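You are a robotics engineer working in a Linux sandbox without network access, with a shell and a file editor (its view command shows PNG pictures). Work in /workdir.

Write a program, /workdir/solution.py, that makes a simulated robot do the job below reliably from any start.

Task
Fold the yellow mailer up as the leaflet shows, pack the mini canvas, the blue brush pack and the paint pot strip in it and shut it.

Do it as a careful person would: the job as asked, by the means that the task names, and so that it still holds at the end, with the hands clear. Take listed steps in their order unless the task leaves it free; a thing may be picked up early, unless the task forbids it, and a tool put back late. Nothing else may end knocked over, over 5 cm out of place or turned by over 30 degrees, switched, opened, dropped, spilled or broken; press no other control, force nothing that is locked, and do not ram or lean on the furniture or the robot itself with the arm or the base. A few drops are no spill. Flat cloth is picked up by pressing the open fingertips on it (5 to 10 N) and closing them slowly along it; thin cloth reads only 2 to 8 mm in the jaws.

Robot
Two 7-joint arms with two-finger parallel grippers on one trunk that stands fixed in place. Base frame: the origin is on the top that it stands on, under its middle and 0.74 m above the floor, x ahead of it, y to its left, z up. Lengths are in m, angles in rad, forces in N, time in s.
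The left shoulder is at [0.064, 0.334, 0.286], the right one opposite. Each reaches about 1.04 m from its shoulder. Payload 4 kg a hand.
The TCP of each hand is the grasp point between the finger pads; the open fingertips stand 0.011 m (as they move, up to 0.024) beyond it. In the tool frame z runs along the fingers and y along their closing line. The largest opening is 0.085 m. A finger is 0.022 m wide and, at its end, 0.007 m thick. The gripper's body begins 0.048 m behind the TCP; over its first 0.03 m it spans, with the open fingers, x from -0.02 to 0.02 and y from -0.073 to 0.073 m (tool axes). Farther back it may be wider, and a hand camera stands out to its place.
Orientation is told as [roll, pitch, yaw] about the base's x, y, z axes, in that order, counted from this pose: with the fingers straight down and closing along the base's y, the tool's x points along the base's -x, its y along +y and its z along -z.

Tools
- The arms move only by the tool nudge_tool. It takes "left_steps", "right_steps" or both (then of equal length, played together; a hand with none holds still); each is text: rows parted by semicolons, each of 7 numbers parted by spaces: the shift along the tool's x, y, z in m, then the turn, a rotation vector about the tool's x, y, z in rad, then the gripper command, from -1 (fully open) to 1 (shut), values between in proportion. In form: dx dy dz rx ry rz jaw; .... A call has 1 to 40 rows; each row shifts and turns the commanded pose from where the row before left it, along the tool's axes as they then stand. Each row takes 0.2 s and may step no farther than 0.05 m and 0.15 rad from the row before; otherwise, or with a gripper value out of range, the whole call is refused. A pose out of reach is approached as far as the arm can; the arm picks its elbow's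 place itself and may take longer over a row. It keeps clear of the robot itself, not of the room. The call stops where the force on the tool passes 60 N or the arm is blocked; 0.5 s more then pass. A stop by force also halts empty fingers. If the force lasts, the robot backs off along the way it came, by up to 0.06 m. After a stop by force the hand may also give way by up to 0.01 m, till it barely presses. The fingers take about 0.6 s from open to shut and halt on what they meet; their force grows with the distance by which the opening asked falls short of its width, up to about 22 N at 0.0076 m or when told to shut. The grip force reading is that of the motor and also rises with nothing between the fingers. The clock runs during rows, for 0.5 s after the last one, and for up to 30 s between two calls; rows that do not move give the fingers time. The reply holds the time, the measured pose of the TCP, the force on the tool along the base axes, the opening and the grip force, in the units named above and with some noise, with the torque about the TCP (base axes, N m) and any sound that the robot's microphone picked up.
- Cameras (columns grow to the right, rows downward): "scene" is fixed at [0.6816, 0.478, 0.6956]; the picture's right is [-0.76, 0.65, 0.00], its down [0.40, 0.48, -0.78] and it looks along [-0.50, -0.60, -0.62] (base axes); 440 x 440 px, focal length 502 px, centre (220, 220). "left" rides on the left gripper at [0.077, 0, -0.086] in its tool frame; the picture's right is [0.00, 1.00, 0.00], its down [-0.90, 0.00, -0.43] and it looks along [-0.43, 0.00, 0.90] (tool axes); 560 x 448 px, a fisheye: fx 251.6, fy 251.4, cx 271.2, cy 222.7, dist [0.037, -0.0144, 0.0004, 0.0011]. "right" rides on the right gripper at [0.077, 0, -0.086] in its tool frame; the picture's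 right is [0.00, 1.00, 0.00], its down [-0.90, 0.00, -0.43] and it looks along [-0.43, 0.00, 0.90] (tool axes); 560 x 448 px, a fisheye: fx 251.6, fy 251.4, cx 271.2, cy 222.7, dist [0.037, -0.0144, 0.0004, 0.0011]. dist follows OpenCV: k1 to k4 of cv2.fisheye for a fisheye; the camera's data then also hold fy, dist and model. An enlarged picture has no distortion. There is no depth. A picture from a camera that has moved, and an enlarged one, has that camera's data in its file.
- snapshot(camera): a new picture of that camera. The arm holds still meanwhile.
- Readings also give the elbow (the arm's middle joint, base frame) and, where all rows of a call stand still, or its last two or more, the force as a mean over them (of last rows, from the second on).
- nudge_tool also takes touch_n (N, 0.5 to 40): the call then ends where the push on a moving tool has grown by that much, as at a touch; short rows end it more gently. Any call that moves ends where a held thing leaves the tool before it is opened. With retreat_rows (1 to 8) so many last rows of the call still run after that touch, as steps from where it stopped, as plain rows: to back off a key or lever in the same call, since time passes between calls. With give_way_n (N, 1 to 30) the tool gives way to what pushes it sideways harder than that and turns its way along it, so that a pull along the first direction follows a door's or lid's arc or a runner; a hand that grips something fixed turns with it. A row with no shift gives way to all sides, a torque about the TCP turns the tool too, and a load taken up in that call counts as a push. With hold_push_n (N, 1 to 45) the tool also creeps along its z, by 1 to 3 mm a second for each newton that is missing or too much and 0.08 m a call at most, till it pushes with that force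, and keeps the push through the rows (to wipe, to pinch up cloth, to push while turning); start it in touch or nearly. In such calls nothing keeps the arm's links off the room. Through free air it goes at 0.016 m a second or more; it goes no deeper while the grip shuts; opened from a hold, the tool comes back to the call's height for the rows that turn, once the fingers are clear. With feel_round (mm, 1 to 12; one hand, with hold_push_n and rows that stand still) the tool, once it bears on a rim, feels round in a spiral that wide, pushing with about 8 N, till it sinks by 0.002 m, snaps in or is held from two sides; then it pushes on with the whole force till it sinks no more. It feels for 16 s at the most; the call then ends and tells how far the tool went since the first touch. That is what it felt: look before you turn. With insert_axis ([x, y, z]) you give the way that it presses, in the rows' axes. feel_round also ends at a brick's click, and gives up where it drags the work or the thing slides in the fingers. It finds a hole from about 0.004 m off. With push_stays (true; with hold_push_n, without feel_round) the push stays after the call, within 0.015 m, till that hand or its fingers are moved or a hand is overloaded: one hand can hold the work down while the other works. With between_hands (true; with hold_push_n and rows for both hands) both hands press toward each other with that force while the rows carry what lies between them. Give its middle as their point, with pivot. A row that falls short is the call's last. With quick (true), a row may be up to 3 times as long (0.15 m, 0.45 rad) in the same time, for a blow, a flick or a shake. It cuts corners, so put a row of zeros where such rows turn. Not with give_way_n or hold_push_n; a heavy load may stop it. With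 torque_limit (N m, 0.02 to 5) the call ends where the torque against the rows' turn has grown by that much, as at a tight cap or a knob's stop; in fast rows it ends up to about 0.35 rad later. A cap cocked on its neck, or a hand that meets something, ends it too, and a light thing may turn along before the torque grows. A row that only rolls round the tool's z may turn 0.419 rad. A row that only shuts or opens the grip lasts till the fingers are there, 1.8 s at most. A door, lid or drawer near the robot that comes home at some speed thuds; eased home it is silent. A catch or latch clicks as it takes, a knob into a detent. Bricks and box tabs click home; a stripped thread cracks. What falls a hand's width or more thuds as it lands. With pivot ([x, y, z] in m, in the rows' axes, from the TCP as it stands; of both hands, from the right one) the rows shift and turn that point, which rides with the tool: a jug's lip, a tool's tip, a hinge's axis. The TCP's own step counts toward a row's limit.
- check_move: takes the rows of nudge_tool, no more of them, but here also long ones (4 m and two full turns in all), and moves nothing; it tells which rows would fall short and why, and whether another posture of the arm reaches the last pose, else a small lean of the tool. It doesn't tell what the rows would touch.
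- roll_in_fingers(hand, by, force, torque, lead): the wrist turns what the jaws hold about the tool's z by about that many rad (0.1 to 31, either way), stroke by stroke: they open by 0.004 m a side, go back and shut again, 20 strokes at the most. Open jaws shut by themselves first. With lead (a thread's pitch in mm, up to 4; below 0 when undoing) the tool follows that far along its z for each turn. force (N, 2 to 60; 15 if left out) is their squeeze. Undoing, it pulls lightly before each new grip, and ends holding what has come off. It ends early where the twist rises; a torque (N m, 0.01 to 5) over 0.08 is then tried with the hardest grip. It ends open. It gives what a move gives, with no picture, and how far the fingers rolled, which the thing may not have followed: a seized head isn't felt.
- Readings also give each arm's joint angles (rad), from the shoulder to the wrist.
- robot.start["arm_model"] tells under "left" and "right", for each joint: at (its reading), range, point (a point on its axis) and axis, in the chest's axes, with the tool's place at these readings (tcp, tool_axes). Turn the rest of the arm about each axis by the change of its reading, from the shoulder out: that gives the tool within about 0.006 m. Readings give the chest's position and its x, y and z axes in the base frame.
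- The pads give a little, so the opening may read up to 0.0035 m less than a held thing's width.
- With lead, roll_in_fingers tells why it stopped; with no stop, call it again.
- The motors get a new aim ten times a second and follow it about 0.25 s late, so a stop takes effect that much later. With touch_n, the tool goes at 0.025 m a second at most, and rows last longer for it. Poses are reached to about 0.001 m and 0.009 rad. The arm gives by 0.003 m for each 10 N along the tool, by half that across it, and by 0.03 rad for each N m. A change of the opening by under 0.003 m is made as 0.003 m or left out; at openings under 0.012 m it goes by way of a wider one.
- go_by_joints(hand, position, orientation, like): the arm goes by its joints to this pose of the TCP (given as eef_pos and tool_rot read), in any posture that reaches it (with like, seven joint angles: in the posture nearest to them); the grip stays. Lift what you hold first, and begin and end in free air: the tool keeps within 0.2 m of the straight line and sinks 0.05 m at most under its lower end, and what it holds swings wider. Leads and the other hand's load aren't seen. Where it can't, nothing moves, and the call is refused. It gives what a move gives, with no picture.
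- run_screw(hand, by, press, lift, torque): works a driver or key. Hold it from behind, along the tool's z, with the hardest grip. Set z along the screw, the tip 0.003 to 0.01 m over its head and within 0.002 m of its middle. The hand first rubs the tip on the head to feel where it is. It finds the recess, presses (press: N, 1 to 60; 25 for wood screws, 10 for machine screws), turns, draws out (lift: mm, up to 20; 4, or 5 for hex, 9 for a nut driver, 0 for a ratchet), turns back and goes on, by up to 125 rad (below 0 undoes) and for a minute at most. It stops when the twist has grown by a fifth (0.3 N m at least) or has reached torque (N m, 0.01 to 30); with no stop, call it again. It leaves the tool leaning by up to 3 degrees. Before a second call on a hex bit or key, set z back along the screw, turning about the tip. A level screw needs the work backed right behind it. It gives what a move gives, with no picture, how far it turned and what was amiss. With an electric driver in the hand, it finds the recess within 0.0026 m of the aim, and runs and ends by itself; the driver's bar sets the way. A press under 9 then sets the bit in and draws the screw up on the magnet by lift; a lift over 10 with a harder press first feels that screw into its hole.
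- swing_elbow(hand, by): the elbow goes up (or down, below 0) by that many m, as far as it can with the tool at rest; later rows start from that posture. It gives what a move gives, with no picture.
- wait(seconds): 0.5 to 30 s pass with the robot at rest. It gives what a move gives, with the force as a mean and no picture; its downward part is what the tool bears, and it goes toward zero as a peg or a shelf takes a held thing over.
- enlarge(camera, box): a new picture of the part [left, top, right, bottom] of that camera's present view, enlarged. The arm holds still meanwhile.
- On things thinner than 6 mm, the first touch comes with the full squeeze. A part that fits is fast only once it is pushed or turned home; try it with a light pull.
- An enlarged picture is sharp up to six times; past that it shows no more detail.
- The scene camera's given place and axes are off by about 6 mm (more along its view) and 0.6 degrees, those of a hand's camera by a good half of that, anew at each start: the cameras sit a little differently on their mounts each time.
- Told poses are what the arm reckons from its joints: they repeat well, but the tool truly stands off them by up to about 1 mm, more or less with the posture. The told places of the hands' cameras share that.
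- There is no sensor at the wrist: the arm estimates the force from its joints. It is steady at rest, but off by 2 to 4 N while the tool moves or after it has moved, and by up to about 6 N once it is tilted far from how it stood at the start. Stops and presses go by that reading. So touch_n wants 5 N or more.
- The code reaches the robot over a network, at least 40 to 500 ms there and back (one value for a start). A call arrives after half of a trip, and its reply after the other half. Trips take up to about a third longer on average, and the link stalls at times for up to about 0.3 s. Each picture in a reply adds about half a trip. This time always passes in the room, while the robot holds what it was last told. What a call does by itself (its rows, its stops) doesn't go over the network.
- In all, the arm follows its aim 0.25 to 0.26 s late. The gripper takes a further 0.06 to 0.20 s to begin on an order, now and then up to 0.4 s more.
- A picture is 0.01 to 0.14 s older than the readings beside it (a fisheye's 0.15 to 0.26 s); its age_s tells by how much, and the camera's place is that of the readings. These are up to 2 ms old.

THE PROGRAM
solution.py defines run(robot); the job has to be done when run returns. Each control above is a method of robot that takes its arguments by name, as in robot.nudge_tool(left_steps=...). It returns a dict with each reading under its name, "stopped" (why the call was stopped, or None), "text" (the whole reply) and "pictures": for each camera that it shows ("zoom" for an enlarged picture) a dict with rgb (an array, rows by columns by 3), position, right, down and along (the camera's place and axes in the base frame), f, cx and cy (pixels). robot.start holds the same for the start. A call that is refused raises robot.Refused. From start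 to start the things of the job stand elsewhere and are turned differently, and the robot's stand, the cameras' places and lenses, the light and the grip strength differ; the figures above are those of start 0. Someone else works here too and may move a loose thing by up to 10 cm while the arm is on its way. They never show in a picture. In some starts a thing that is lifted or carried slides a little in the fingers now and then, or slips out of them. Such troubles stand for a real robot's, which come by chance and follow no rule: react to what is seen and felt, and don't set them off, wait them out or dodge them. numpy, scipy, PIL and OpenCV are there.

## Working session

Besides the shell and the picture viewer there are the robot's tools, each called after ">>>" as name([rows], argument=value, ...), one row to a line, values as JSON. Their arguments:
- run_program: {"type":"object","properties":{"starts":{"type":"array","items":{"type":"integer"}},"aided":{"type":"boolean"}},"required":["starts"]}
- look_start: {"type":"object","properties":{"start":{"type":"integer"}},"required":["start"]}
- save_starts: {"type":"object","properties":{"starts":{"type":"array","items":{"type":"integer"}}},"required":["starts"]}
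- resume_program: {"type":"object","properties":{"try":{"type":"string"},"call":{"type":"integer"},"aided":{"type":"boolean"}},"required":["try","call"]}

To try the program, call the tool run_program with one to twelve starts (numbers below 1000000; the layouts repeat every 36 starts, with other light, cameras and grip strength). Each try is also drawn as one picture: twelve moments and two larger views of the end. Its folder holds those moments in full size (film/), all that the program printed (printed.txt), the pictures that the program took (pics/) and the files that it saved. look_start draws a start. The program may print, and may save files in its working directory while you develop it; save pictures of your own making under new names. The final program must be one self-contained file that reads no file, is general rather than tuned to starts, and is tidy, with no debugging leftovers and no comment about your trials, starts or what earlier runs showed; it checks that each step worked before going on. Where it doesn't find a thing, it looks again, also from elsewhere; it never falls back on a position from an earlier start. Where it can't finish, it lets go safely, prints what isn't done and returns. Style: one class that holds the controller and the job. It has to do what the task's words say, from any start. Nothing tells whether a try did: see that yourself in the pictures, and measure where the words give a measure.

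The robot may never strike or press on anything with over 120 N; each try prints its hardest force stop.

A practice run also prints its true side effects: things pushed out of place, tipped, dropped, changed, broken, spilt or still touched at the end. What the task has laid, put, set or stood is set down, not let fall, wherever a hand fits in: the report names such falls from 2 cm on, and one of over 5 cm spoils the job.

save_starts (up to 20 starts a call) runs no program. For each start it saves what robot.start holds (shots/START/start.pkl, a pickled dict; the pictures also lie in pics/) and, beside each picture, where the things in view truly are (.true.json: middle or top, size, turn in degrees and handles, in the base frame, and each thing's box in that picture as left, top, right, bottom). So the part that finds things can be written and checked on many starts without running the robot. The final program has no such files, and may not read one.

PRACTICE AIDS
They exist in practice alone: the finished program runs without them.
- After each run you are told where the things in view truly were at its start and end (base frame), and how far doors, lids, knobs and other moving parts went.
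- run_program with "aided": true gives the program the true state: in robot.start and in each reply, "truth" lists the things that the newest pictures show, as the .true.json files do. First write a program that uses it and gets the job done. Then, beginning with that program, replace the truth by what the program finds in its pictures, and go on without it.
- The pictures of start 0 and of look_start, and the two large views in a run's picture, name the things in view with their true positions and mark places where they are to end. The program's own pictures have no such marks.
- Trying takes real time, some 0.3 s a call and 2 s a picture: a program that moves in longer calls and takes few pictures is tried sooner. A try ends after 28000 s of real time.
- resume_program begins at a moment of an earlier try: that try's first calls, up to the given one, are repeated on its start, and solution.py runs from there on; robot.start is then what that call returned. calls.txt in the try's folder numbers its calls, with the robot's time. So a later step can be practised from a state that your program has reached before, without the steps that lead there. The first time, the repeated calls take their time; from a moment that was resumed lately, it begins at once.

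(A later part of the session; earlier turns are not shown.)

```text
start 436: the program ran to its end; ended at 1325 s after 1379 calls; force stops 0; side effects: kit paints on the floor; kit paints was dropped, not set down; picture: runs/082_start436/film.png
truly, at the start (base frame, m): yellow mailer middle [0.157, 0.109, 0.002], turned -95.0 degrees; mini canvas middle [0.431, -0.129, 0.008], turned -9.0 degrees; yellow mailer inside top [0.161, 0.109, 0.003], turned -95.0 degrees; blue brush pack middle [0.211, 0.65, 0.008], turned -137.0 degrees; paint pot strip middle [0.07, -0.23, 0.009], turned 178.0 degrees; yellow mailer lid middle [0.357, 0.092, 0.002], turned to -0.0 degrees (shut 90.0, open 0.0); yellow mailer tuck flap middle [0.453, 0.084, 0.002], turned to -0.0 degrees (shut 90.0, open 0.0); yellow mailer right lid wing middle [0.348, -0.028, 0.002], turned to 0.0 degrees (shut 90.0, open 0.0); leaflet middle [0.499, 0.615, 0.133], turned -93.0 degrees; yellow mailer back wall middle [0.258, 0.1, 0.002], turned to -0.0 degrees (shut 90.0, open 0.0); yellow mailer left lid wing middle [0.368, 0.212, 0.002], turned to 0.0 degrees (shut 90.0, open 0.0); yellow mailer right back ear middle [0.246, -0.028, 0.002], turned to 0.0 degrees (shut 90.0, open 0.0); yellow mailer left back ear middle [0.267, 0.229, 0.002], turned to 0.0 degrees (shut 90.0, open 0.0); yellow mailer right outer wall middle [0.145, -0.032, 0.002], turned to -0.0 degrees (shut 90.0, open 0.0); yellow mailer right wall top middle [0.142, -0.072, 0.002], turned to 0.0 degrees (shut 90.0, open 0.0); yellow mailer left outer wall middle [0.168, 0.249, 0.002], turned to -0.0 degrees (shut 90.0, open 0.0)
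truly, at the end (base frame, m): yellow mailer middle [0.233, -0.046, 0.002], turned -94.0 degrees; mini canvas middle [0.499, 0.293, 0.008], turned 0.0 degrees; yellow mailer inside top [0.237, -0.046, 0.003], turned -94.0 degrees; blue brush pack middle [0.211, 0.65, 0.008], turned -137.0 degrees; paint pot strip middle [-0.34, -0.15, -0.731], turned 159.0 degrees; leaflet middle [0.499, 0.615, 0.133], turned -93.0 degrees; leaflet middle [0.463, -0.77, 0.133], turned -90.0 degrees; canvas ledge middle [0.144, -0.685, 0.011], turned -180.0 degrees; yellow mailer right inner wall middle [0.218, -0.267, 0.002], turned to 0.0 degrees (shut 90.0, open 0.0); easel head rail middle [0.144, -0.76, 0.007], turned 0.0 degrees
truly, parts that move: yellow mailer lid turns from 90 (shut) to 0 (open) degrees: -0 at the start, -0 to -0 on the way, 0 at the end; yellow mailer tuck flap turns from 90 (shut) to 0 (open) degrees: -0 at the start, -0 to -0 on the way, 0 at the end; yellow mailer right lid wing turns from 90 (shut) to 0 (open) degrees: 0 at the start, 0 to 0.4 on the way, 0.4 at the end; yellow mailer back wall turns from 90 (shut) to 0 (open) degrees: -0 at the start, -0 to -0 on the way, 0 at the end; yellow mailer left lid wing turns from 90 (shut) to 0 (open) degrees: 0 at the start, 0 to 0.3 on the way, 0.3 at the end; yellow mailer right back ear turns from 90 (shut) to 0 (open) degrees: 0 at the start, 0 to 0.1 on the way, 0.1 at the end; yellow mailer left back ear turns from 90 (shut) to 0 (open) degrees: 0 at the start, 0 to 0.3 on the way, 0.3 at the end; yellow mailer right outer wall turns from 90 (shut) to 0 (open) degrees: -0 at the start, -0 to -0 on the way, 0 at the end

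start 437: the program ran to its end; ended at 1145 s after 601 calls; force stops 0; side effects: none; picture: runs/082_start437/film.png
truly, at the start (base frame, m): yellow mailer middle [0.192, 0.169, 0.002], turned -92.0 degrees; mini canvas middle [0.23, -0.153, 0.008], turned -129.0 degrees; yellow mailer inside top [0.196, 0.169, 0.003], turned -92.0 degrees; blue brush pack middle [0.221, 0.527, 0.008], turned 21.0 degrees; paint pot strip middle [0.042, -0.153, 0.009], turned -147.0 degrees; leaflet middle [0.473, 0.593, 0.133], turned -101.0 degrees; yellow mailer right lid wing middle [0.389, 0.041, 0.002], turned to 0.0 degrees (shut 90.0, open 0.0); yellow mailer right back ear middle [0.287, 0.036, 0.002], turned to 0.0 degrees (shut 90.0, open 0.0); yellow mailer lid middle [0.393, 0.161, 0.002], turned to -0.0 degrees (shut 90.0, open 0.0); yellow mailer back wall middle [0.293, 0.165, 0.002], turned to -0.0 degrees (shut 90.0, open 0.0); yellow mailer tuck flap middle [0.489, 0.158, 0.002], turned to -0.0 degrees (shut 90.0, open 0.0); yellow mailer right outer wall middle [0.187, 0.028, 0.002], turned to -0.0 degrees (shut 90.0, open 0.0); yellow mailer right wall top middle [0.185, -0.013, 0.002], turned to 0.0 degrees (shut 90.0, open 0.0); yellow mailer left lid wing middle [0.398, 0.282, 0.002], turned to 0.0 degrees (shut 90.0, open 0.0); yellow mailer right inner wall middle [0.184, -0.053, 0.002], turned to 0.0 degrees (shut 90.0, open 0.0); yellow mailer left back ear middle [0.297, 0.294, 0.002], turned to 0.0 degrees (shut 90.0, open 0.0)
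truly, at the end (base frame, m): yellow mailer middle [0.298, -0.242, 0.002], turned 90.0 degrees; yellow mailer right wall top middle [0.298, -0.142, 0.077], turned to 87.7 degrees (shut 90.0, open 0.0); yellow mailer left wall top middle [0.298, -0.342, 0.077], turned to 89.0 degrees (shut 90.0, open 0.0); leaflet middle [0.463, -0.77, 0.133], turned -90.0 degrees; yellow mailer right outer wall middle [0.298, -0.138, 0.039], turned to 89.6 degrees (shut 90.0, open 0.0); yellow mailer right inner wall middle [0.298, -0.145, 0.04], turned to 91.8 degrees (shut 90.0, open 0.0); yellow mailer right lid wing middle [0.297, -0.153, 0.046], turned to 97.4 degrees (shut 90.0, open 0.0); yellow mailer left outer wall middle [0.298, -0.345, 0.039], turned to 89.6 degrees (shut 90.0, open 0.0); yellow mailer left inner wall middle [0.298, -0.338, 0.04], turned to 90.5 degrees (shut 90.0, open 0.0); yellow mailer left lid wing middle [0.297, -0.33, 0.046], turned to 98.7 degrees (shut 90.0, open 0.0); yellow mailer lid middle [0.298, -0.242, 0.074], turned to 91.1 degrees (shut 90.0, open 0.0); yellow mailer front wall middle [0.363, -0.242, 0.039], turned to 89.4 degrees (shut 90.0, open 0.0); yellow mailer tuck flap middle [0.36, -0.242, 0.038], turned to 88.5 degrees (shut 90.0, open 0.0); canvas ledge middle [0.144, -0.685, 0.011], turned -180.0 degrees; yellow mailer back wall middle [0.235, -0.242, 0.039], turned to 91.0 degrees (shut 90.0, open 0.0); easel head rail middle [0.144, -0.76, 0.007], turned 0.0 degrees
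truly, parts that move: yellow mailer right lid wing turns from 90 (shut) to 0 (open) degrees: 0 at the start, 0 to 169.7 on the way, 97.4 at the end; yellow mailer right back ear turns from 90 (shut) to 0 (open) degrees: 0 at the start, 0 to 164.4 on the way, 89.6 at the end; yellow mailer lid turns from 90 (shut) to 0 (open) degrees: -0 at the start, -54.7 to 91.2 on the way, 91.1 at the end; yellow mailer back wall turns from 90 (shut) to 0 (open) degrees: -0 at the start, -0 to 91 on the way, 91 at the end; yellow mailer tuck flap turns from 90 (shut) to 0 (open) degrees: -0 at the start, -0.5 to 111.8 on the way, 88.5 at the end; yellow mailer right outer wall turns from 90 (shut) to 0 (open) degrees: -0 at the start, -0 to 90.4 on the way, 89.6 at the end; yellow mailer right wall top turns from 90 (shut) to 0 (open) degrees: 0 at the start, 0 to 89.4 on the way, 87.7 at the end; yellow mailer left lid wing turns from 90 (shut) to 0 (open) degrees: 0 at the start, 0 to 172 on the way, 98.7 at the end

start 446: the program ran to its end; ended at 1165 s after 573 calls; force stops 0; side effects: none; picture: runs/082_start446/film.png
truly, at the start (base frame, m): yellow mailer middle [0.24, -0.033, 0.002], turned -65.0 degrees; mini canvas middle [0.186, -0.299, 0.008], turned 80.0 degrees; yellow mailer inside top [0.243, -0.031, 0.003], turned -65.0 degrees; blue brush pack middle [0.17, 0.425, 0.008], turned 23.0 degrees; paint pot strip middle [0.027, -0.161, 0.009], turned 86.0 degrees; yellow mailer lid middle [0.422, 0.053, 0.002], turned to -0.0 degrees (shut 90.0, open 0.0); yellow mailer tuck flap middle [0.509, 0.095, 0.002], turned to -0.0 degrees (shut 90.0, open 0.0); yellow mailer left lid wing middle [0.371, 0.162, 0.002], turned to 0.0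 degrees (shut 90.0, open 0.0); yellow mailer back wall middle [0.332, 0.011, 0.002], turned to -0.0 degrees (shut 90.0, open 0.0); yellow mailer right lid wing middle [0.473, -0.055, 0.002], turned to 0.0 degrees (shut 90.0, open 0.0); yellow mailer right inner wall middle [0.335, -0.234, 0.002], turned to 0.0 degrees (shut 90.0, open 0.0); yellow mailer left back ear middle [0.275, 0.127, 0.002], turned to 0.0 degrees (shut 90.0, open 0.0); yellow mailer right wall top middle [0.317, -0.197, 0.002], turned to 0.0 degrees (shut 90.0, open 0.0); yellow mailer right back ear middle [0.385, -0.106, 0.002], turned to 0.0 degrees (shut 90.0, open 0.0); yellow mailer right outer wall middle [0.3, -0.16, 0.002], turned to -0.0 degrees (shut 90.0, open 0.0); yellow mailer left outer wall middle [0.179, 0.095, 0.002], turned to -0.0 degrees (shut 90.0, open 0.0)
truly, at the end (base frame, m): yellow mailer left wall top middle [0.299, -0.343, 0.077], turned to 89.8 degrees (shut 90.0, open 0.0); yellow mailer right wall top middle [0.3, -0.143, 0.077], turned to 88.3 degrees (shut 90.0, open 0.0); yellow mailer left outer wall middle [0.299, -0.347, 0.039], turned to 89.6 degrees (shut 90.0, open 0.0); yellow mailer right outer wall middle [0.3, -0.14, 0.039], turned to 89.6 degrees (shut 90.0, open 0.0); yellow mailer left lid wing middle [0.298, -0.332, 0.046], turned to 96.3 degrees (shut 90.0, open 0.0); yellow mailer left inner wall middle [0.299, -0.34, 0.04], turned to 89.7 degrees (shut 90.0, open 0.0); yellow mailer right lid wing middle [0.299, -0.155, 0.046], turned to 97.0 degrees (shut 90.0, open 0.0); yellow mailer right inner wall middle [0.3, -0.147, 0.04], turned to 91.1 degrees (shut 90.0, open 0.0); yellow mailer lid middle [0.299, -0.243, 0.074], turned to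 91.2 degrees (shut 90.0, open 0.0); yellow mailer front wall middle [0.364, -0.243, 0.039], turned to 89.4 degrees (shut 90.0, open 0.0); yellow mailer tuck flap middle [0.361, -0.243, 0.038], turned to 88.4 degrees (shut 90.0, open 0.0); leaflet middle [0.463, -0.87, 0.133], turned -90.0 degrees; yellow mailer back wall middle [0.236, -0.243, 0.039], turned to 90.9 degrees (shut 90.0, open 0.0)
truly, parts that move: yellow mailer lid turns from 90 (shut) to 0 (open) degrees: -0 at the start, -54.5 to 91.2 on the way, 91.2 at the end; yellow mailer tuck flap turns from 90 (shut) to 0 (open) degrees: -0 at the start, -0.2 to 111.5 on the way, 88.4 at the end; yellow mailer left lid wing turns from 90 (shut) to 0 (open) degrees: 0 at the start, 0 to 170.6 on the way, 96.3 at the end; yellow mailer back wall turns from 90 (shut) to 0 (open) degrees: -0 at the start, -0.2 to 91 on the way, 90.9 at the end; yellow mailer right lid wing turns from 90 (shut) to 0 (open) degrees: 0 at the start, 0 to 169 on the way, 97 at the end; yellow mailer right inner wall turns from 90 (shut) to 0 (open) degrees: 0 at the start, 0 to 123.1 on the way, 91.1 at the end; yellow mailer left back ear turns from 90 (shut) to 0 (open) degrees: 0 at the start, 0 to 164.9 on the way, 89.6 at the end; yellow mailer right wall top turns from 90 (shut) to 0 (open) degrees: 0 at the start, 0 to 89.9 on the way, 88.3 at the end

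start 372: the program ran to its end; ended at 1092 s after 542 calls; force stops 0; side effects: none; picture: runs/082_start372/film.png
truly, at the start (base frame, m): yellow mailer middle [0.16, -0.142, 0.002], turned 64.0 degrees; mini canvas middle [0.262, 0.252, 0.008], turned 4.0 degrees; yellow mailer inside top [0.157, -0.14, 0.003], turned 64.0 degrees; blue brush pack middle [0.138, -0.543, 0.008], turned -34.0 degrees; paint pot strip middle [0.171, 0.253, 0.009], turned -93.0 degrees; yellow mailer right front ear middle [0.307, -0.07, 0.002], turned to -0.0 degrees (shut 90.0, open 0.0); yellow mailer right inner wall middle [0.258, 0.058, 0.002], turned to 0.0 degrees (shut 90.0, open 0.0); yellow mailer left front ear middle [0.194, -0.301, 0.002], turned to -0.0 degrees (shut 90.0, open 0.0); yellow mailer right wall top middle [0.24, 0.022, 0.002], turned to 0.0 degrees (shut 90.0, open 0.0)
truly, at the end (base frame, m): yellow mailer right wall top middle [0.281, -0.14, 0.077], turned to 87.6 degrees (shut 90.0, open 0.0); yellow mailer left wall top middle [0.282, -0.34, 0.077], turned to 89.2 degrees (shut 90.0, open 0.0); yellow mailer left front ear middle [0.317, -0.34, 0.038], turned to 89.6 degrees (shut 90.0, open 0.0); yellow mailer right outer wall middle [0.281, -0.136, 0.039], turned to 89.6 degrees (shut 90.0, open 0.0); yellow mailer left outer wall middle [0.282, -0.343, 0.039], turned to 89.6 degrees (shut 90.0, open 0.0); yellow mailer right inner wall middle [0.281, -0.143, 0.04], turned to 91.8 degrees (shut 90.0, open 0.0); yellow mailer right lid wing middle [0.28, -0.152, 0.046], turned to 98.9 degrees (shut 90.0, open 0.0); yellow mailer left lid wing middle [0.28, -0.328, 0.046], turned to 96.7 degrees (shut 90.0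, open 0.0); yellow mailer left inner wall middle [0.282, -0.336, 0.04], turned to 90.3 degrees (shut 90.0, open 0.0); yellow mailer lid middle [0.281, -0.24, 0.074], turned to 91.3 degrees (shut 90.0, open 0.0); yellow mailer front wall middle [0.346, -0.239, 0.039], turned to 89.5 degrees (shut 90.0, open 0.0); yellow mailer tuck flap middle [0.343, -0.239, 0.038], turned to 88.4 degrees (shut 90.0, open 0.0); yellow mailer back wall middle [0.218, -0.24, 0.039], turned to 90.8 degrees (shut 90.0, open 0.0)
truly, parts that move: yellow mailer right front ear turns from 90 (shut) to 0 (open) degrees: -0 at the start, -27.9 to 156.1 on the way, 89.7 at the end; yellow mailer right inner wall turns from 90 (shut) to 0 (open) degrees: 0 at the start, 0 to 123.6 on the way, 91.8 at the end; yellow mailer left front ear turns from 90 (shut) to 0 (open) degrees: -0 at the start, -27.9 to 156.7 on the way, 89.6 at the end; yellow mailer right wall top turns from 90 (shut) to 0 (open) degrees: 0 at the start, 0 to 89.3 on the way, 87.6 at the end; yellow mailer right outer wall turns from 90 (shut) to 0 (open) degrees: -0 at the start, -0 to 90.4 on the way, 89.6 at the end; yellow mailer right back ear turns from 90 (shut) to 0 (open) degrees: 0 at the start, 0 to 165.4 on the way, 89.6 at the end; yellow mailer front wall turns from 90 (shut) to 0 (open) degrees: 0 at the start, 0 to 147 on the way, 89.5 at the end; yellow mailer back wall turns from 90 (shut) to 0 (open) degrees: -0 at the start, -0 to 91 on the way, 90.8 at the end

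start 378: the program ran to its end; ended at 1075 s after 533 calls; force stops 0; side effects: none; picture: runs/082_start378/film.png
truly, at the start (base frame, m): yellow mailer middle [0.214, -0.144, 0.002], turned 100.0 degrees; mini canvas middle [0.014, 0.2, 0.008], turned -51.0 degrees; yellow mailer inside top [0.21, -0.145, 0.003], turned 100.0 degrees; blue brush pack middle [0.266, -0.554, 0.008], turned 155.0 degrees; paint pot strip middle [0.281, 0.182, 0.009], turned 167.0 degrees; yellow mailer right front ear middle [0.291, 0.0, 0.002], turned to -0.0 degrees (shut 90.0, open 0.0); yellow mailer front wall middle [0.314, -0.127, 0.002], turned to 0.0 degrees (shut 90.0, open 0.0); yellow mailer right outer wall middle [0.19, -0.006, 0.002], turned to -0.0 degrees (shut 90.0, open 0.0); yellow mailer right wall top middle [0.183, 0.035, 0.002], turned to 0.0 degrees (shut 90.0, open 0.0); yellow mailer right inner wall middle [0.176, 0.074, 0.002], turned to 0.0 degrees (shut 90.0, open 0.0); yellow mailer left front ear middle [0.335, -0.254, 0.002], turned to -0.0 degrees (shut 90.0, open 0.0); yellow mailer left inner wall middle [0.252, -0.363, 0.002], turned to 0.0 degrees (shut 90.0, open 0.0); yellow mailer right back ear middle [0.093, -0.034, 0.002], turned to 0.0 degrees (shut 90.0, open 0.0); yellow mailer left outer wall middle [0.238, -0.283, 0.002], turned to -0.0 degrees (shut 90.0, open 0.0); yellow mailer back wall middle [0.114, -0.162, 0.002], turned to -0.0 degrees (shut 90.0, open 0.0)
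truly, at the end (base frame, m): yellow mailer middle [0.298, -0.24, 0.002], turned 91.0 degrees; yellow mailer left wall top middle [0.3, -0.341, 0.077], turned to 89.3 degrees (shut 90.0, open 0.0); yellow mailer right wall top middle [0.296, -0.14, 0.077], turned to 87.8 degrees (shut 90.0, open 0.0); yellow mailer left outer wall middle [0.3, -0.344, 0.039], turned to 89.6 degrees (shut 90.0, open 0.0); yellow mailer right outer wall middle [0.296, -0.137, 0.039], turned to 89.7 degrees (shut 90.0, open 0.0); yellow mailer left lid wing middle [0.298, -0.329, 0.046], turned to 96.3 degrees (shut 90.0, open 0.0); yellow mailer left inner wall middle [0.3, -0.337, 0.04], turned to 90.1 degrees (shut 90.0, open 0.0); yellow mailer right inner wall middle [0.297, -0.144, 0.04], turned to 91.6 degrees (shut 90.0, open 0.0); yellow mailer right lid wing middle [0.296, -0.153, 0.046], turned to 98.5 degrees (shut 90.0, open 0.0); yellow mailer lid middle [0.298, -0.24, 0.074], turned to 91.1 degrees (shut 90.0, open 0.0); yellow mailer front wall middle [0.363, -0.239, 0.039], turned to 89.3 degrees (shut 90.0, open 0.0); yellow mailer tuck flap middle [0.359, -0.24, 0.038], turned to 88.6 degrees (shut 90.0, open 0.0); yellow mailer back wall middle [0.235, -0.241, 0.039], turned to 91.0 degrees (shut 90.0, open 0.0)
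truly, parts that move: yellow mailer right front ear turns from 90 (shut) to 0 (open) degrees: -0 at the start, -26.3 to 155.8 on the way, 90.1 at the end; yellow mailer front wall turns from 90 (shut) to 0 (open) degrees: 0 at the start, 0 to 146.1 on the way, 89.3 at the end; yellow mailer right outer wall turns from 90 (shut) to 0 (open) degrees: -0 at the start, -0 to 90.4 on the way, 89.7 at the end; yellow mailer right wall top turns from 90 (shut) to 0 (open) degrees: 0 at the start, 0 to 89.3 on the way, 87.8 at the end; yellow mailer right inner wall turns from 90 (shut) to 0 (open) degrees: 0 at the start, 0 to 123.4 on the way, 91.6 at the end; yellow mailer left front ear turns from 90 (shut) to 0 (open) degrees: -0 at the start, -26.3 to 156.1 on the way, 89.6 at the end; yellow mailer left inner wall turns from 90 (shut) to 0 (open) degrees: 0 at the start, 0 to 123.5 on the way, 90.1 at the end; yellow mailer right back ear turns from 90 (shut) to 0 (open) degrees: 0 at the start, 0 to 164.7 on the way, 89.6 at the end

start 380: the program ran to its end; ended at 1008 s after 530 calls; force stops 0; side effects: none; picture: runs/082_start380/film.png
truly, at the start (base frame, m): yellow mailer middle [0.211, -0.254, 0.002], turned 107.0 degrees; mini canvas middle [0.254, 0.013, 0.008], turned 117.0 degrees; yellow mailer inside top [0.207, -0.255, 0.003], turned 107.0 degrees; blue brush pack middle [0.214, -0.649, 0.008], turned 41.0 degrees; paint pot strip middle [0.298, 0.125, 0.009], turned 19.0 degrees; yellow mailer left inner wall middle [0.275, -0.466, 0.002], turned to 0.0 degrees (shut 90.0, open 0.0); yellow mailer left front ear middle [0.344, -0.348, 0.002], turned to -0.0 degrees (shut 90.0, open 0.0); yellow mailer left wall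 top middle [0.263, -0.428, 0.002], turned to 0.0 degrees (shut 90.0, open 0.0); yellow mailer left outer wall middle [0.251, -0.389, 0.002], turned to -0.0 degrees (shut 90.0, open 0.0); yellow mailer right front ear middle [0.269, -0.101, 0.002], turned to -0.0 degrees (shut 90.0, open 0.0); yellow mailer front wall middle [0.308, -0.225, 0.002], turned to 0.0 degrees (shut 90.0, open 0.0); yellow mailer left back ear middle [0.152, -0.406, 0.002], turned to 0.0 degrees (shut 90.0, open 0.0); yellow mailer right outer wall middle [0.17, -0.119, 0.002], turned to -0.0 degrees (shut 90.0, open 0.0); yellow mailer right wall top middle [0.158, -0.08, 0.002], turned to 0.0 degrees (shut 90.0, open 0.0); yellow mailer right inner wall middle [0.146, -0.041, 0.002], turned to 0.0 degrees (shut 90.0, open 0.0)
truly, at the end (base frame, m): yellow mailer right wall top middle [0.296, -0.143, 0.077], turned to 88.2 degrees (shut 90.0, open 0.0); yellow mailer left wall top middle [0.298, -0.343, 0.077], turned to 88.8 degrees (shut 90.0, open 0.0); yellow mailer right outer wall middle [0.296, -0.139, 0.039], turned to 89.6 degrees (shut 90.0, open 0.0); yellow mailer left outer wall middle [0.298, -0.346, 0.039], turned to 89.6 degrees (shut 90.0, open 0.0); yellow mailer right inner wall middle [0.296, -0.146, 0.04], turned to 91.3 degrees (shut 90.0, open 0.0); yellow mailer right lid wing middle [0.295, -0.155, 0.046], turned to 98.0 degrees (shut 90.0, open 0.0); yellow mailer left inner wall middle [0.298, -0.339, 0.04], turned to 90.7 degrees (shut 90.0, open 0.0); yellow mailer left lid wing middle [0.296, -0.33, 0.046], turned to 98.7 degrees (shut 90.0, open 0.0); yellow mailer lid middle [0.296, -0.243, 0.074], turned to 91.3 degrees (shut 90.0, open 0.0); yellow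 mailer front wall middle [0.361, -0.242, 0.039], turned to 89.5 degrees (shut 90.0, open 0.0); yellow mailer tuck flap middle [0.358, -0.242, 0.038], turned to 88.4 degrees (shut 90.0, open 0.0); yellow mailer back wall middle [0.233, -0.243, 0.039], turned to 90.9 degrees (shut 90.0, open 0.0)
truly, parts that move: yellow mailer left inner wall turns from 90 (shut) to 0 (open) degrees: 0 at the start, 0 to 124.5 on the way, 90.7 at the end; yellow mailer left front ear turns from 90 (shut) to 0 (open) degrees: -0 at the start, -25.9 to 155.4 on the way, 89.6 at the end; yellow mailer left wall top turns from 90 (shut) to 0 (open) degrees: 0 at the start, 0 to 90.6 on the way, 88.8 at the end; yellow mailer left outer wall turns from 90 (shut) to 0 (open) degrees: -0 at the start, -0.1 to 90.4 on the way, 89.6 at the end; yellow mailer right front ear turns from 90 (shut) to 0 (open) degrees: -0 at the start, -25.9 to 154.6 on the way, 89.6 at the end; yellow mailer front wall turns from 90 (shut) to 0 (open) degrees: 0 at the start, 0 to 146 on the way, 89.5 at the end; yellow mailer left back ear turns from 90 (shut) to 0 (open) degrees: 0 at the start, 0 to 164.9 on the way, 89.6 at the end; yellow mailer right outer wall turns from 90 (shut) to 0 (open) degrees: -0 at the start, -0 to 90.4 on the way, 89.6 at the end
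```

```bash
cd /workdir; bash dev/s.sh 082 2>&1 | cut -c1-260 | head -120
```

```text
== /workdir/runs/082_start364
36 CHOSE left [ 0.432 -0.13   0.023] ((0, 0, 0),) n 26 top 0.32
46 CHOSE left [ 0.432 -0.132  0.023] ((, 0, 0),) n 42 top 0.32
52 CHOSE left [ 0.398 -0.153  0.023] ((, 0, 0),) n 44 top 0.32
60 CHOSE left [0.5   0.295 0.32 ] (([0.5   , 0.295 , ]),) n 45 top 0.32
75 CHOSE right [ 0.075 -0.224  0.028] ((0, 45, 20),) n 42 top 0.32
83 CHOSE right [ 0.294 -0.226  0.32 ] (([ 0.3   , -0.225 ,  5.4978]),) n 44 top 0.32
100 CHOSE left [ 0.309 -0.244  0.027] ((0, 0, 0),) n 32 top 0.32
108 CHOSE left [0.35  0.365 0.32 ] (([0.34  , 0.375 , 5.4978]),) n 25 top 0.32
256 612 overbend<fold_front_ear R tip[-143 -62 48] e[-84 -11 -1] F[1 1 0] w4.0 STOP stopped in row 3 (right hand): the held thing left the tool; the commanded pose is now
259 627 overbend<fold_front_ear R tip[-90 -26 51] e[10 -2 0] F[1 3 -2] w4.0 STOP stopped in row 11 (right hand): the held thing left the tool; the commanded pose is now t
312 709 overbend<fold_front_ear L tip[143 -67 47] e[84 -13 -2] F[-1 -1 2] w3.2 STOP stopped in row 3 (left hand): the held thing left the tool; the commanded pose is now 
440 CHOSE left [0.498 0.294 0.023] ((, 0, 0),) n 13 top 0.32
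467 CHOSE left [0.215 0.648 0.026] ((, 0, 0),) n 11 top 0.32
493 CHOSE left [0.355 0.363 0.027] ((0, 0, 0),) n 10 top 0.32
606 DONE
606 real 1459
== /workdir/runs/082_start365
37 CHOSE left [ 0.23  -0.154  0.023] ((0, 0, 0),) n 27 top 0.32
45 CHOSE left [0.12  0.635 0.32 ] (([0.12  , 0.635 , 1.5708]),) n 41 top 0.32
59 CHOSE left [ 0.033 -0.16   0.027] ((0, 0, 0),) n 32 top 0.32
67 CHOSE left [0.29  0.705 0.32 ] (([0.28  , 0.695 , 0.7854]),) n 45 top 0.32
216 FIT measure<measure<fold_tray 295 [0.5 0.  0.5] fw 85/13 rfe -11/0 lfe -12/0
216 MEASURE front 13 true 12.6 [15904, 1648, 0, 267, 2919, 6427, 10174, 13902, 15367, 15728, 16163, 16797, 17681, 18601]
435 CHOSE left [0.122 0.635 0.023] ((0, 0, 0),) n 26 top 0.32
461 CHOSE left [0.229 0.527 0.028] ((0, -15, 0),) n 10 top 0.32
471 CHOSE left [0.223 0.526 0.026] ((0, 0, 0),) n 8 top 0.32
477 CHOSE left [0.28  0.481 0.026] ((0, 0, 0),) n 7 top 0.32
483 CHOSE left [0.228 0.463 0.028] ((0, -15, 20),) n 14 top 0.32
491 CHOSE left [0.284 0.539 0.32 ] (([0.28  , 0.535 , 0.7854]),) n 6 top 0.32
505 CHOSE left [0.28  0.535 0.026] ((0, 0, 0),) n 10 top 0.32
531 CHOSE left [0.294 0.701 0.027] ((0, 0, 0),) n 10 top 0.32
543 1060 put_in<stow L tip[450 56 51] e[177 62 5] F[-1 0 0] w0.0 STOP stopped in row 26 (left hand): the held thing left the tool; the commanded pose is now the measured 
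575 CHOSE right [0.286 0.267 0.027] ((, 0, 0),) n 34 top 0.32
585 FIT put_in<stow<attempt 185 [ 16.7  31.1 -24.7] rwt 92/89 lwt 92/88 liw 88/91
587 1149 put_in<stow R tip[392 96 47] e[122 106 1] F[0 0 1] w0.0 STOP stopped in row 7 (right hand): the held thing left the tool; the commanded pose is now the measured 
591 FIT put_in<stow<attempt 131 [  3.4  27.8 -29.7] rwt 92/89 lwt 92/88 liw 88/91
598 FIT bring<stow<attempt 201 [  1.1  23.9 -20.8] rwt 92/89 lwt 92/88 liw 88/91
602 FIT approach<slide<bring 158 [-2.8  9.1 -8.2] rwt 92/89 lwt 92/88 liw 88/91
643 CHOSE left [0.326 0.2   0.027] ((0, 0, 0),) n 18 top 0.32
758 DONE
758 real 1652
== /workdir/runs/082_start372
32 FIND blue brush pack 1.02 [ 155. -514.  323.] [17. 29. -3.]
72 FIND blue brush pack 1.02 [ 155. -514.  322.] [17. 29. -4.]
305 CHOSE right [0.264 0.251 0.023] ((0, 0, 0),) n 33 top 0.32
315 CHOSE right [0.263 0.252 0.023] ((, 0, 0),) n 50 top 0.32
322 CHOSE right [0.274 0.169 0.023] ((, 0, 0),) n 48 top 0.32
350 CHOSE right [ 0.146 -0.546  0.028] ((0, -15, 0),) n 10 top 0.32
358 CHOSE right [ 0.12  -0.611  0.32 ] (([ 0.12  , -0.605 ,  4.7124]),) n 15 top 0.32
374 CHOSE right [ 0.12  -0.605  0.026] ((0, 0, 0),) n 24 top 0.32
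402 CHOSE left [0.173 0.221 0.029] ((, 35, 0),) n 32 top 0.32
410 CHOSE left [0.24  0.195 0.32 ] (([0.22  , 0.175 , 0.7854]),) n 46 top 0.32
427 CHOSE right [0.23  0.185 0.027] ((0, 0, 0),) n 27 top 0.32
542 DONE
542 real 1324
== /workdir/runs/082_start378
33 FIND blue brush pack 0.99 [ 275. -522.  157.] [ 9. 32.  2.]
73 FIND blue brush pack 0.99 [ 276. -521.  157.] [10. 33.  2.]
76 CHOSE right [0.266 0.184 0.027] ((, 0, 0),) n 27 top 0.32
84 CHOSE right [0.2  0.18 0.32] (([0.2   , 0.195 , 4.7124]),) n 18 top 0.32
96 FIND blue brush pack 0.99 [ 276. -521.  157.] [10. 33.  2.]
328 CHOSE left [0.021 0.191 0.026] ((, 35, 0),) n 52 top 0.32
337 CHOSE left [0.312 0.107 0.32 ] (([0.32 , 0.115, 3.927]),) n 43 top 0.32
340 706 put_aside<stow L tip[356 -23 27] e[1 -2 10] F[1 0 0] w54.0 STOP stopped in row 6 (left hand): the force on the tool changed by as much as was asked; the commanded
341 CHOSE left [0.34  0.303 0.32 ] (([0.34  , 0.315 , 4.7124]),) n 11 top 0.32
358 CHOSE left [0.34  0.315 0.023] ((0, 0, 0),) n 22 top 0.32
385 CHOSE right [ 0.267 -0.552  0.026] ((, 0, 0),) n 8 top 0.32
411 CHOSE right [0.205 0.181 0.027] ((, 0, 0),) n 28 top 0.32
417 CHOSE right [0.276 0.179 0.027] ((, 0, 0),) n 26 top 0.32
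533 DONE
533 real 1338
== /workdir/runs/082_start380
36 CHOSE left [0.254 0.015 0.023] ((, 0, 0),) n 25 top 0.32
44 CHOSE left [0.34  0.275 0.32 ] (([0.34  , 0.275 , 1.5708]),) n 14 top 0.32
59 CHOSE right [0.31  0.13  0.027] ((0, 0, 0),) n 25 top 0.32
67 CHOSE right [0.19  0.165 0.32 ] (([0.18  , 0.155 , 0.7854]),) n 7 top 0.32
119 FIND blue brush pack 1.09 [ 262. -607.  222.] [48. 42.  0.]
178 366 overbend<fold_front_ear R tip[-104 -26 52] e[-45 26 3] F[-1 -2 0] w4.0 STOP stopped in row 19 (right hand): the held thing left the tool; the commanded pose is no
356 CHOSE left [0.338 0.274 0.023] ((, 0, 0),) n 24 top 0.32
382 CHOSE right [ 0.262 -0.607  0.026] ((0, 0, 0),) n 22 top 0.32
388 CHOSE right [ 0.214 -0.648  0.026] ((0, 0, 0),) n 36 top 0.32
415 CHOSE right [0.192 0.165 0.027] ((0, 0, 0),) n 28 top 0.32
530 DONE
530 real 1290
== /workdir/runs/082_start402
47 CHOSE left [ 0.085 -0.188  0.023] ((0, 0, 0),) n 31 top 0.32
55 CHOSE left [0.46  0.335 0.32 ] (([0.46 , 0.335, 0.   ]),) n 23 top 0.32
69 CHOSE left [ 0.206 -0.175  0.027] ((, 0, 0),) n 28 top 0.32
77 CHOSE left [0.17  0.585 0.32 ] (([0.18 , 0.595, 3.927]),) n 46 top 0.32
239 537 overbend<fold_front_ear R tip[-144 -63 49] e[-85 -11 0] F[-1 -1 1] w3.9 STOP stopped in row 3 (right hand): the held thing left the tool; the commanded pose is no
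242 554 overbend<fold_front_ear R tip[-92 -25 53] e[8 -1 1] F[0 -1 0] w3.9 STOP stopped in row 11 (right hand): the held thing left the tool; the commanded pose is now th
295 638 overbend<fold_front_ear L tip[143 -65 48] e[84 -11 -1] F[-1 0 2] w3.9 STOP stopped in row 3 (left hand): the held thing left the tool; the commanded pose is now t
403 CHOSE left [0.464 0.332 0.023] ((0, 0, 0),) n 12 top 0.32
430 CHOSE left [0.095 0.7   0.026] ((, 0, 0),) n 16 top 0.32
456 CHOSE left [0.171 0.582 0.027] ((, 0, 0),) n 12 top 0.32
571 DONE
571 real 1436
== /workdir/runs/082_start413
36 CHOSE left [ 0.313 -0.282  0.026] ((0, 15, 0),) n 34 top 0.32
44 CHOSE left [0.34 0.47 0.32] (([0.34  , 0.475 , 1.5708]),) n 45 top 0.32
60 CHOSE left [ 0.051 -0.177  0.027] ((0, 0, 0),) n 32 top 0.32
68 CHOSE left [0.13  0.605 0.32 ] (([0.12  , 0.595 , 0.7854]),) n 45 top 0.32
71 243 put_aside<attempt L tip[-499 -207 16] e[0 1 5] F[1 -1 -1] w25.6 STOP stopped in row 6 (left hand): the force on the tool changed by as much as was asked; the comma
72 CHOSE left [0.33  0.645 0.32 ] (([0.32  , 0.635 , 0.7854]),) n 9 top 0.32
221 550 overbend<fold_front_ear R tip[-144 -67 48] e[-85 -15 -1] F[0 -1 -2] w4.0 STOP stopped in row 3 (right hand): the held thing left the tool; the commanded pose is n
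275 662 fold_front_ear<fold_tray L tip[144 -78 46] e[1 1 0] F[2 -1 1] w4.0 STOP stopped in row 3 (left hand): the held thing left the tool; the commanded pose is now the 
338 797 press<lock_side R tip[-99 0 9] e[1 0 -1] F[0 0 3] w15.6 STOP stopped in row 3 (right hand): the held thing left the tool; the commanded pose is now the measured o
408 CHOSE left [0.34  0.477 0.023] ((0, 0, 0),) n 19 top 0.32
420 988 put_in<stow L tip[600 -48 46] e[330 -38 1] F[2 1 -1] w0.0 STOP stopped in row 7 (left hand): the held thing left the tool; the commanded pose is now the measured 
453 CHOSE left [0.335 0.404 0.023] ((0, 0, 0),) n 18 top 0.32
479 CHOSE left [0.173 0.441 0.028] ((0, 35, 0),) n 23 top 0.32
487 CHOSE left [0.34  0.422 0.32 ] (([0.34  , 0.435 , 1.5708]),) n 42 top 0.32
505 CHOSE left [0.34  0.435 0.026] ((0, 0, 0),) n 19 top 0.32
532 CHOSE left [0.331 0.64  0.027] ((0, 0, 0),) n 14 top 0.32
544 1292 put_in<stow L tip[476 59 55] e[203 64 8] F[0 -1 0] w0.0 STOP stopped in row 22 (left hand): the held thing left the tool; the commanded pose is now the measured 
575 CHOSE right [0.256 0.253 0.027] ((, 0, 0),) n 33 top 0.32
688 DONE
688 real 1702
== /workdir/runs/082_start417
```

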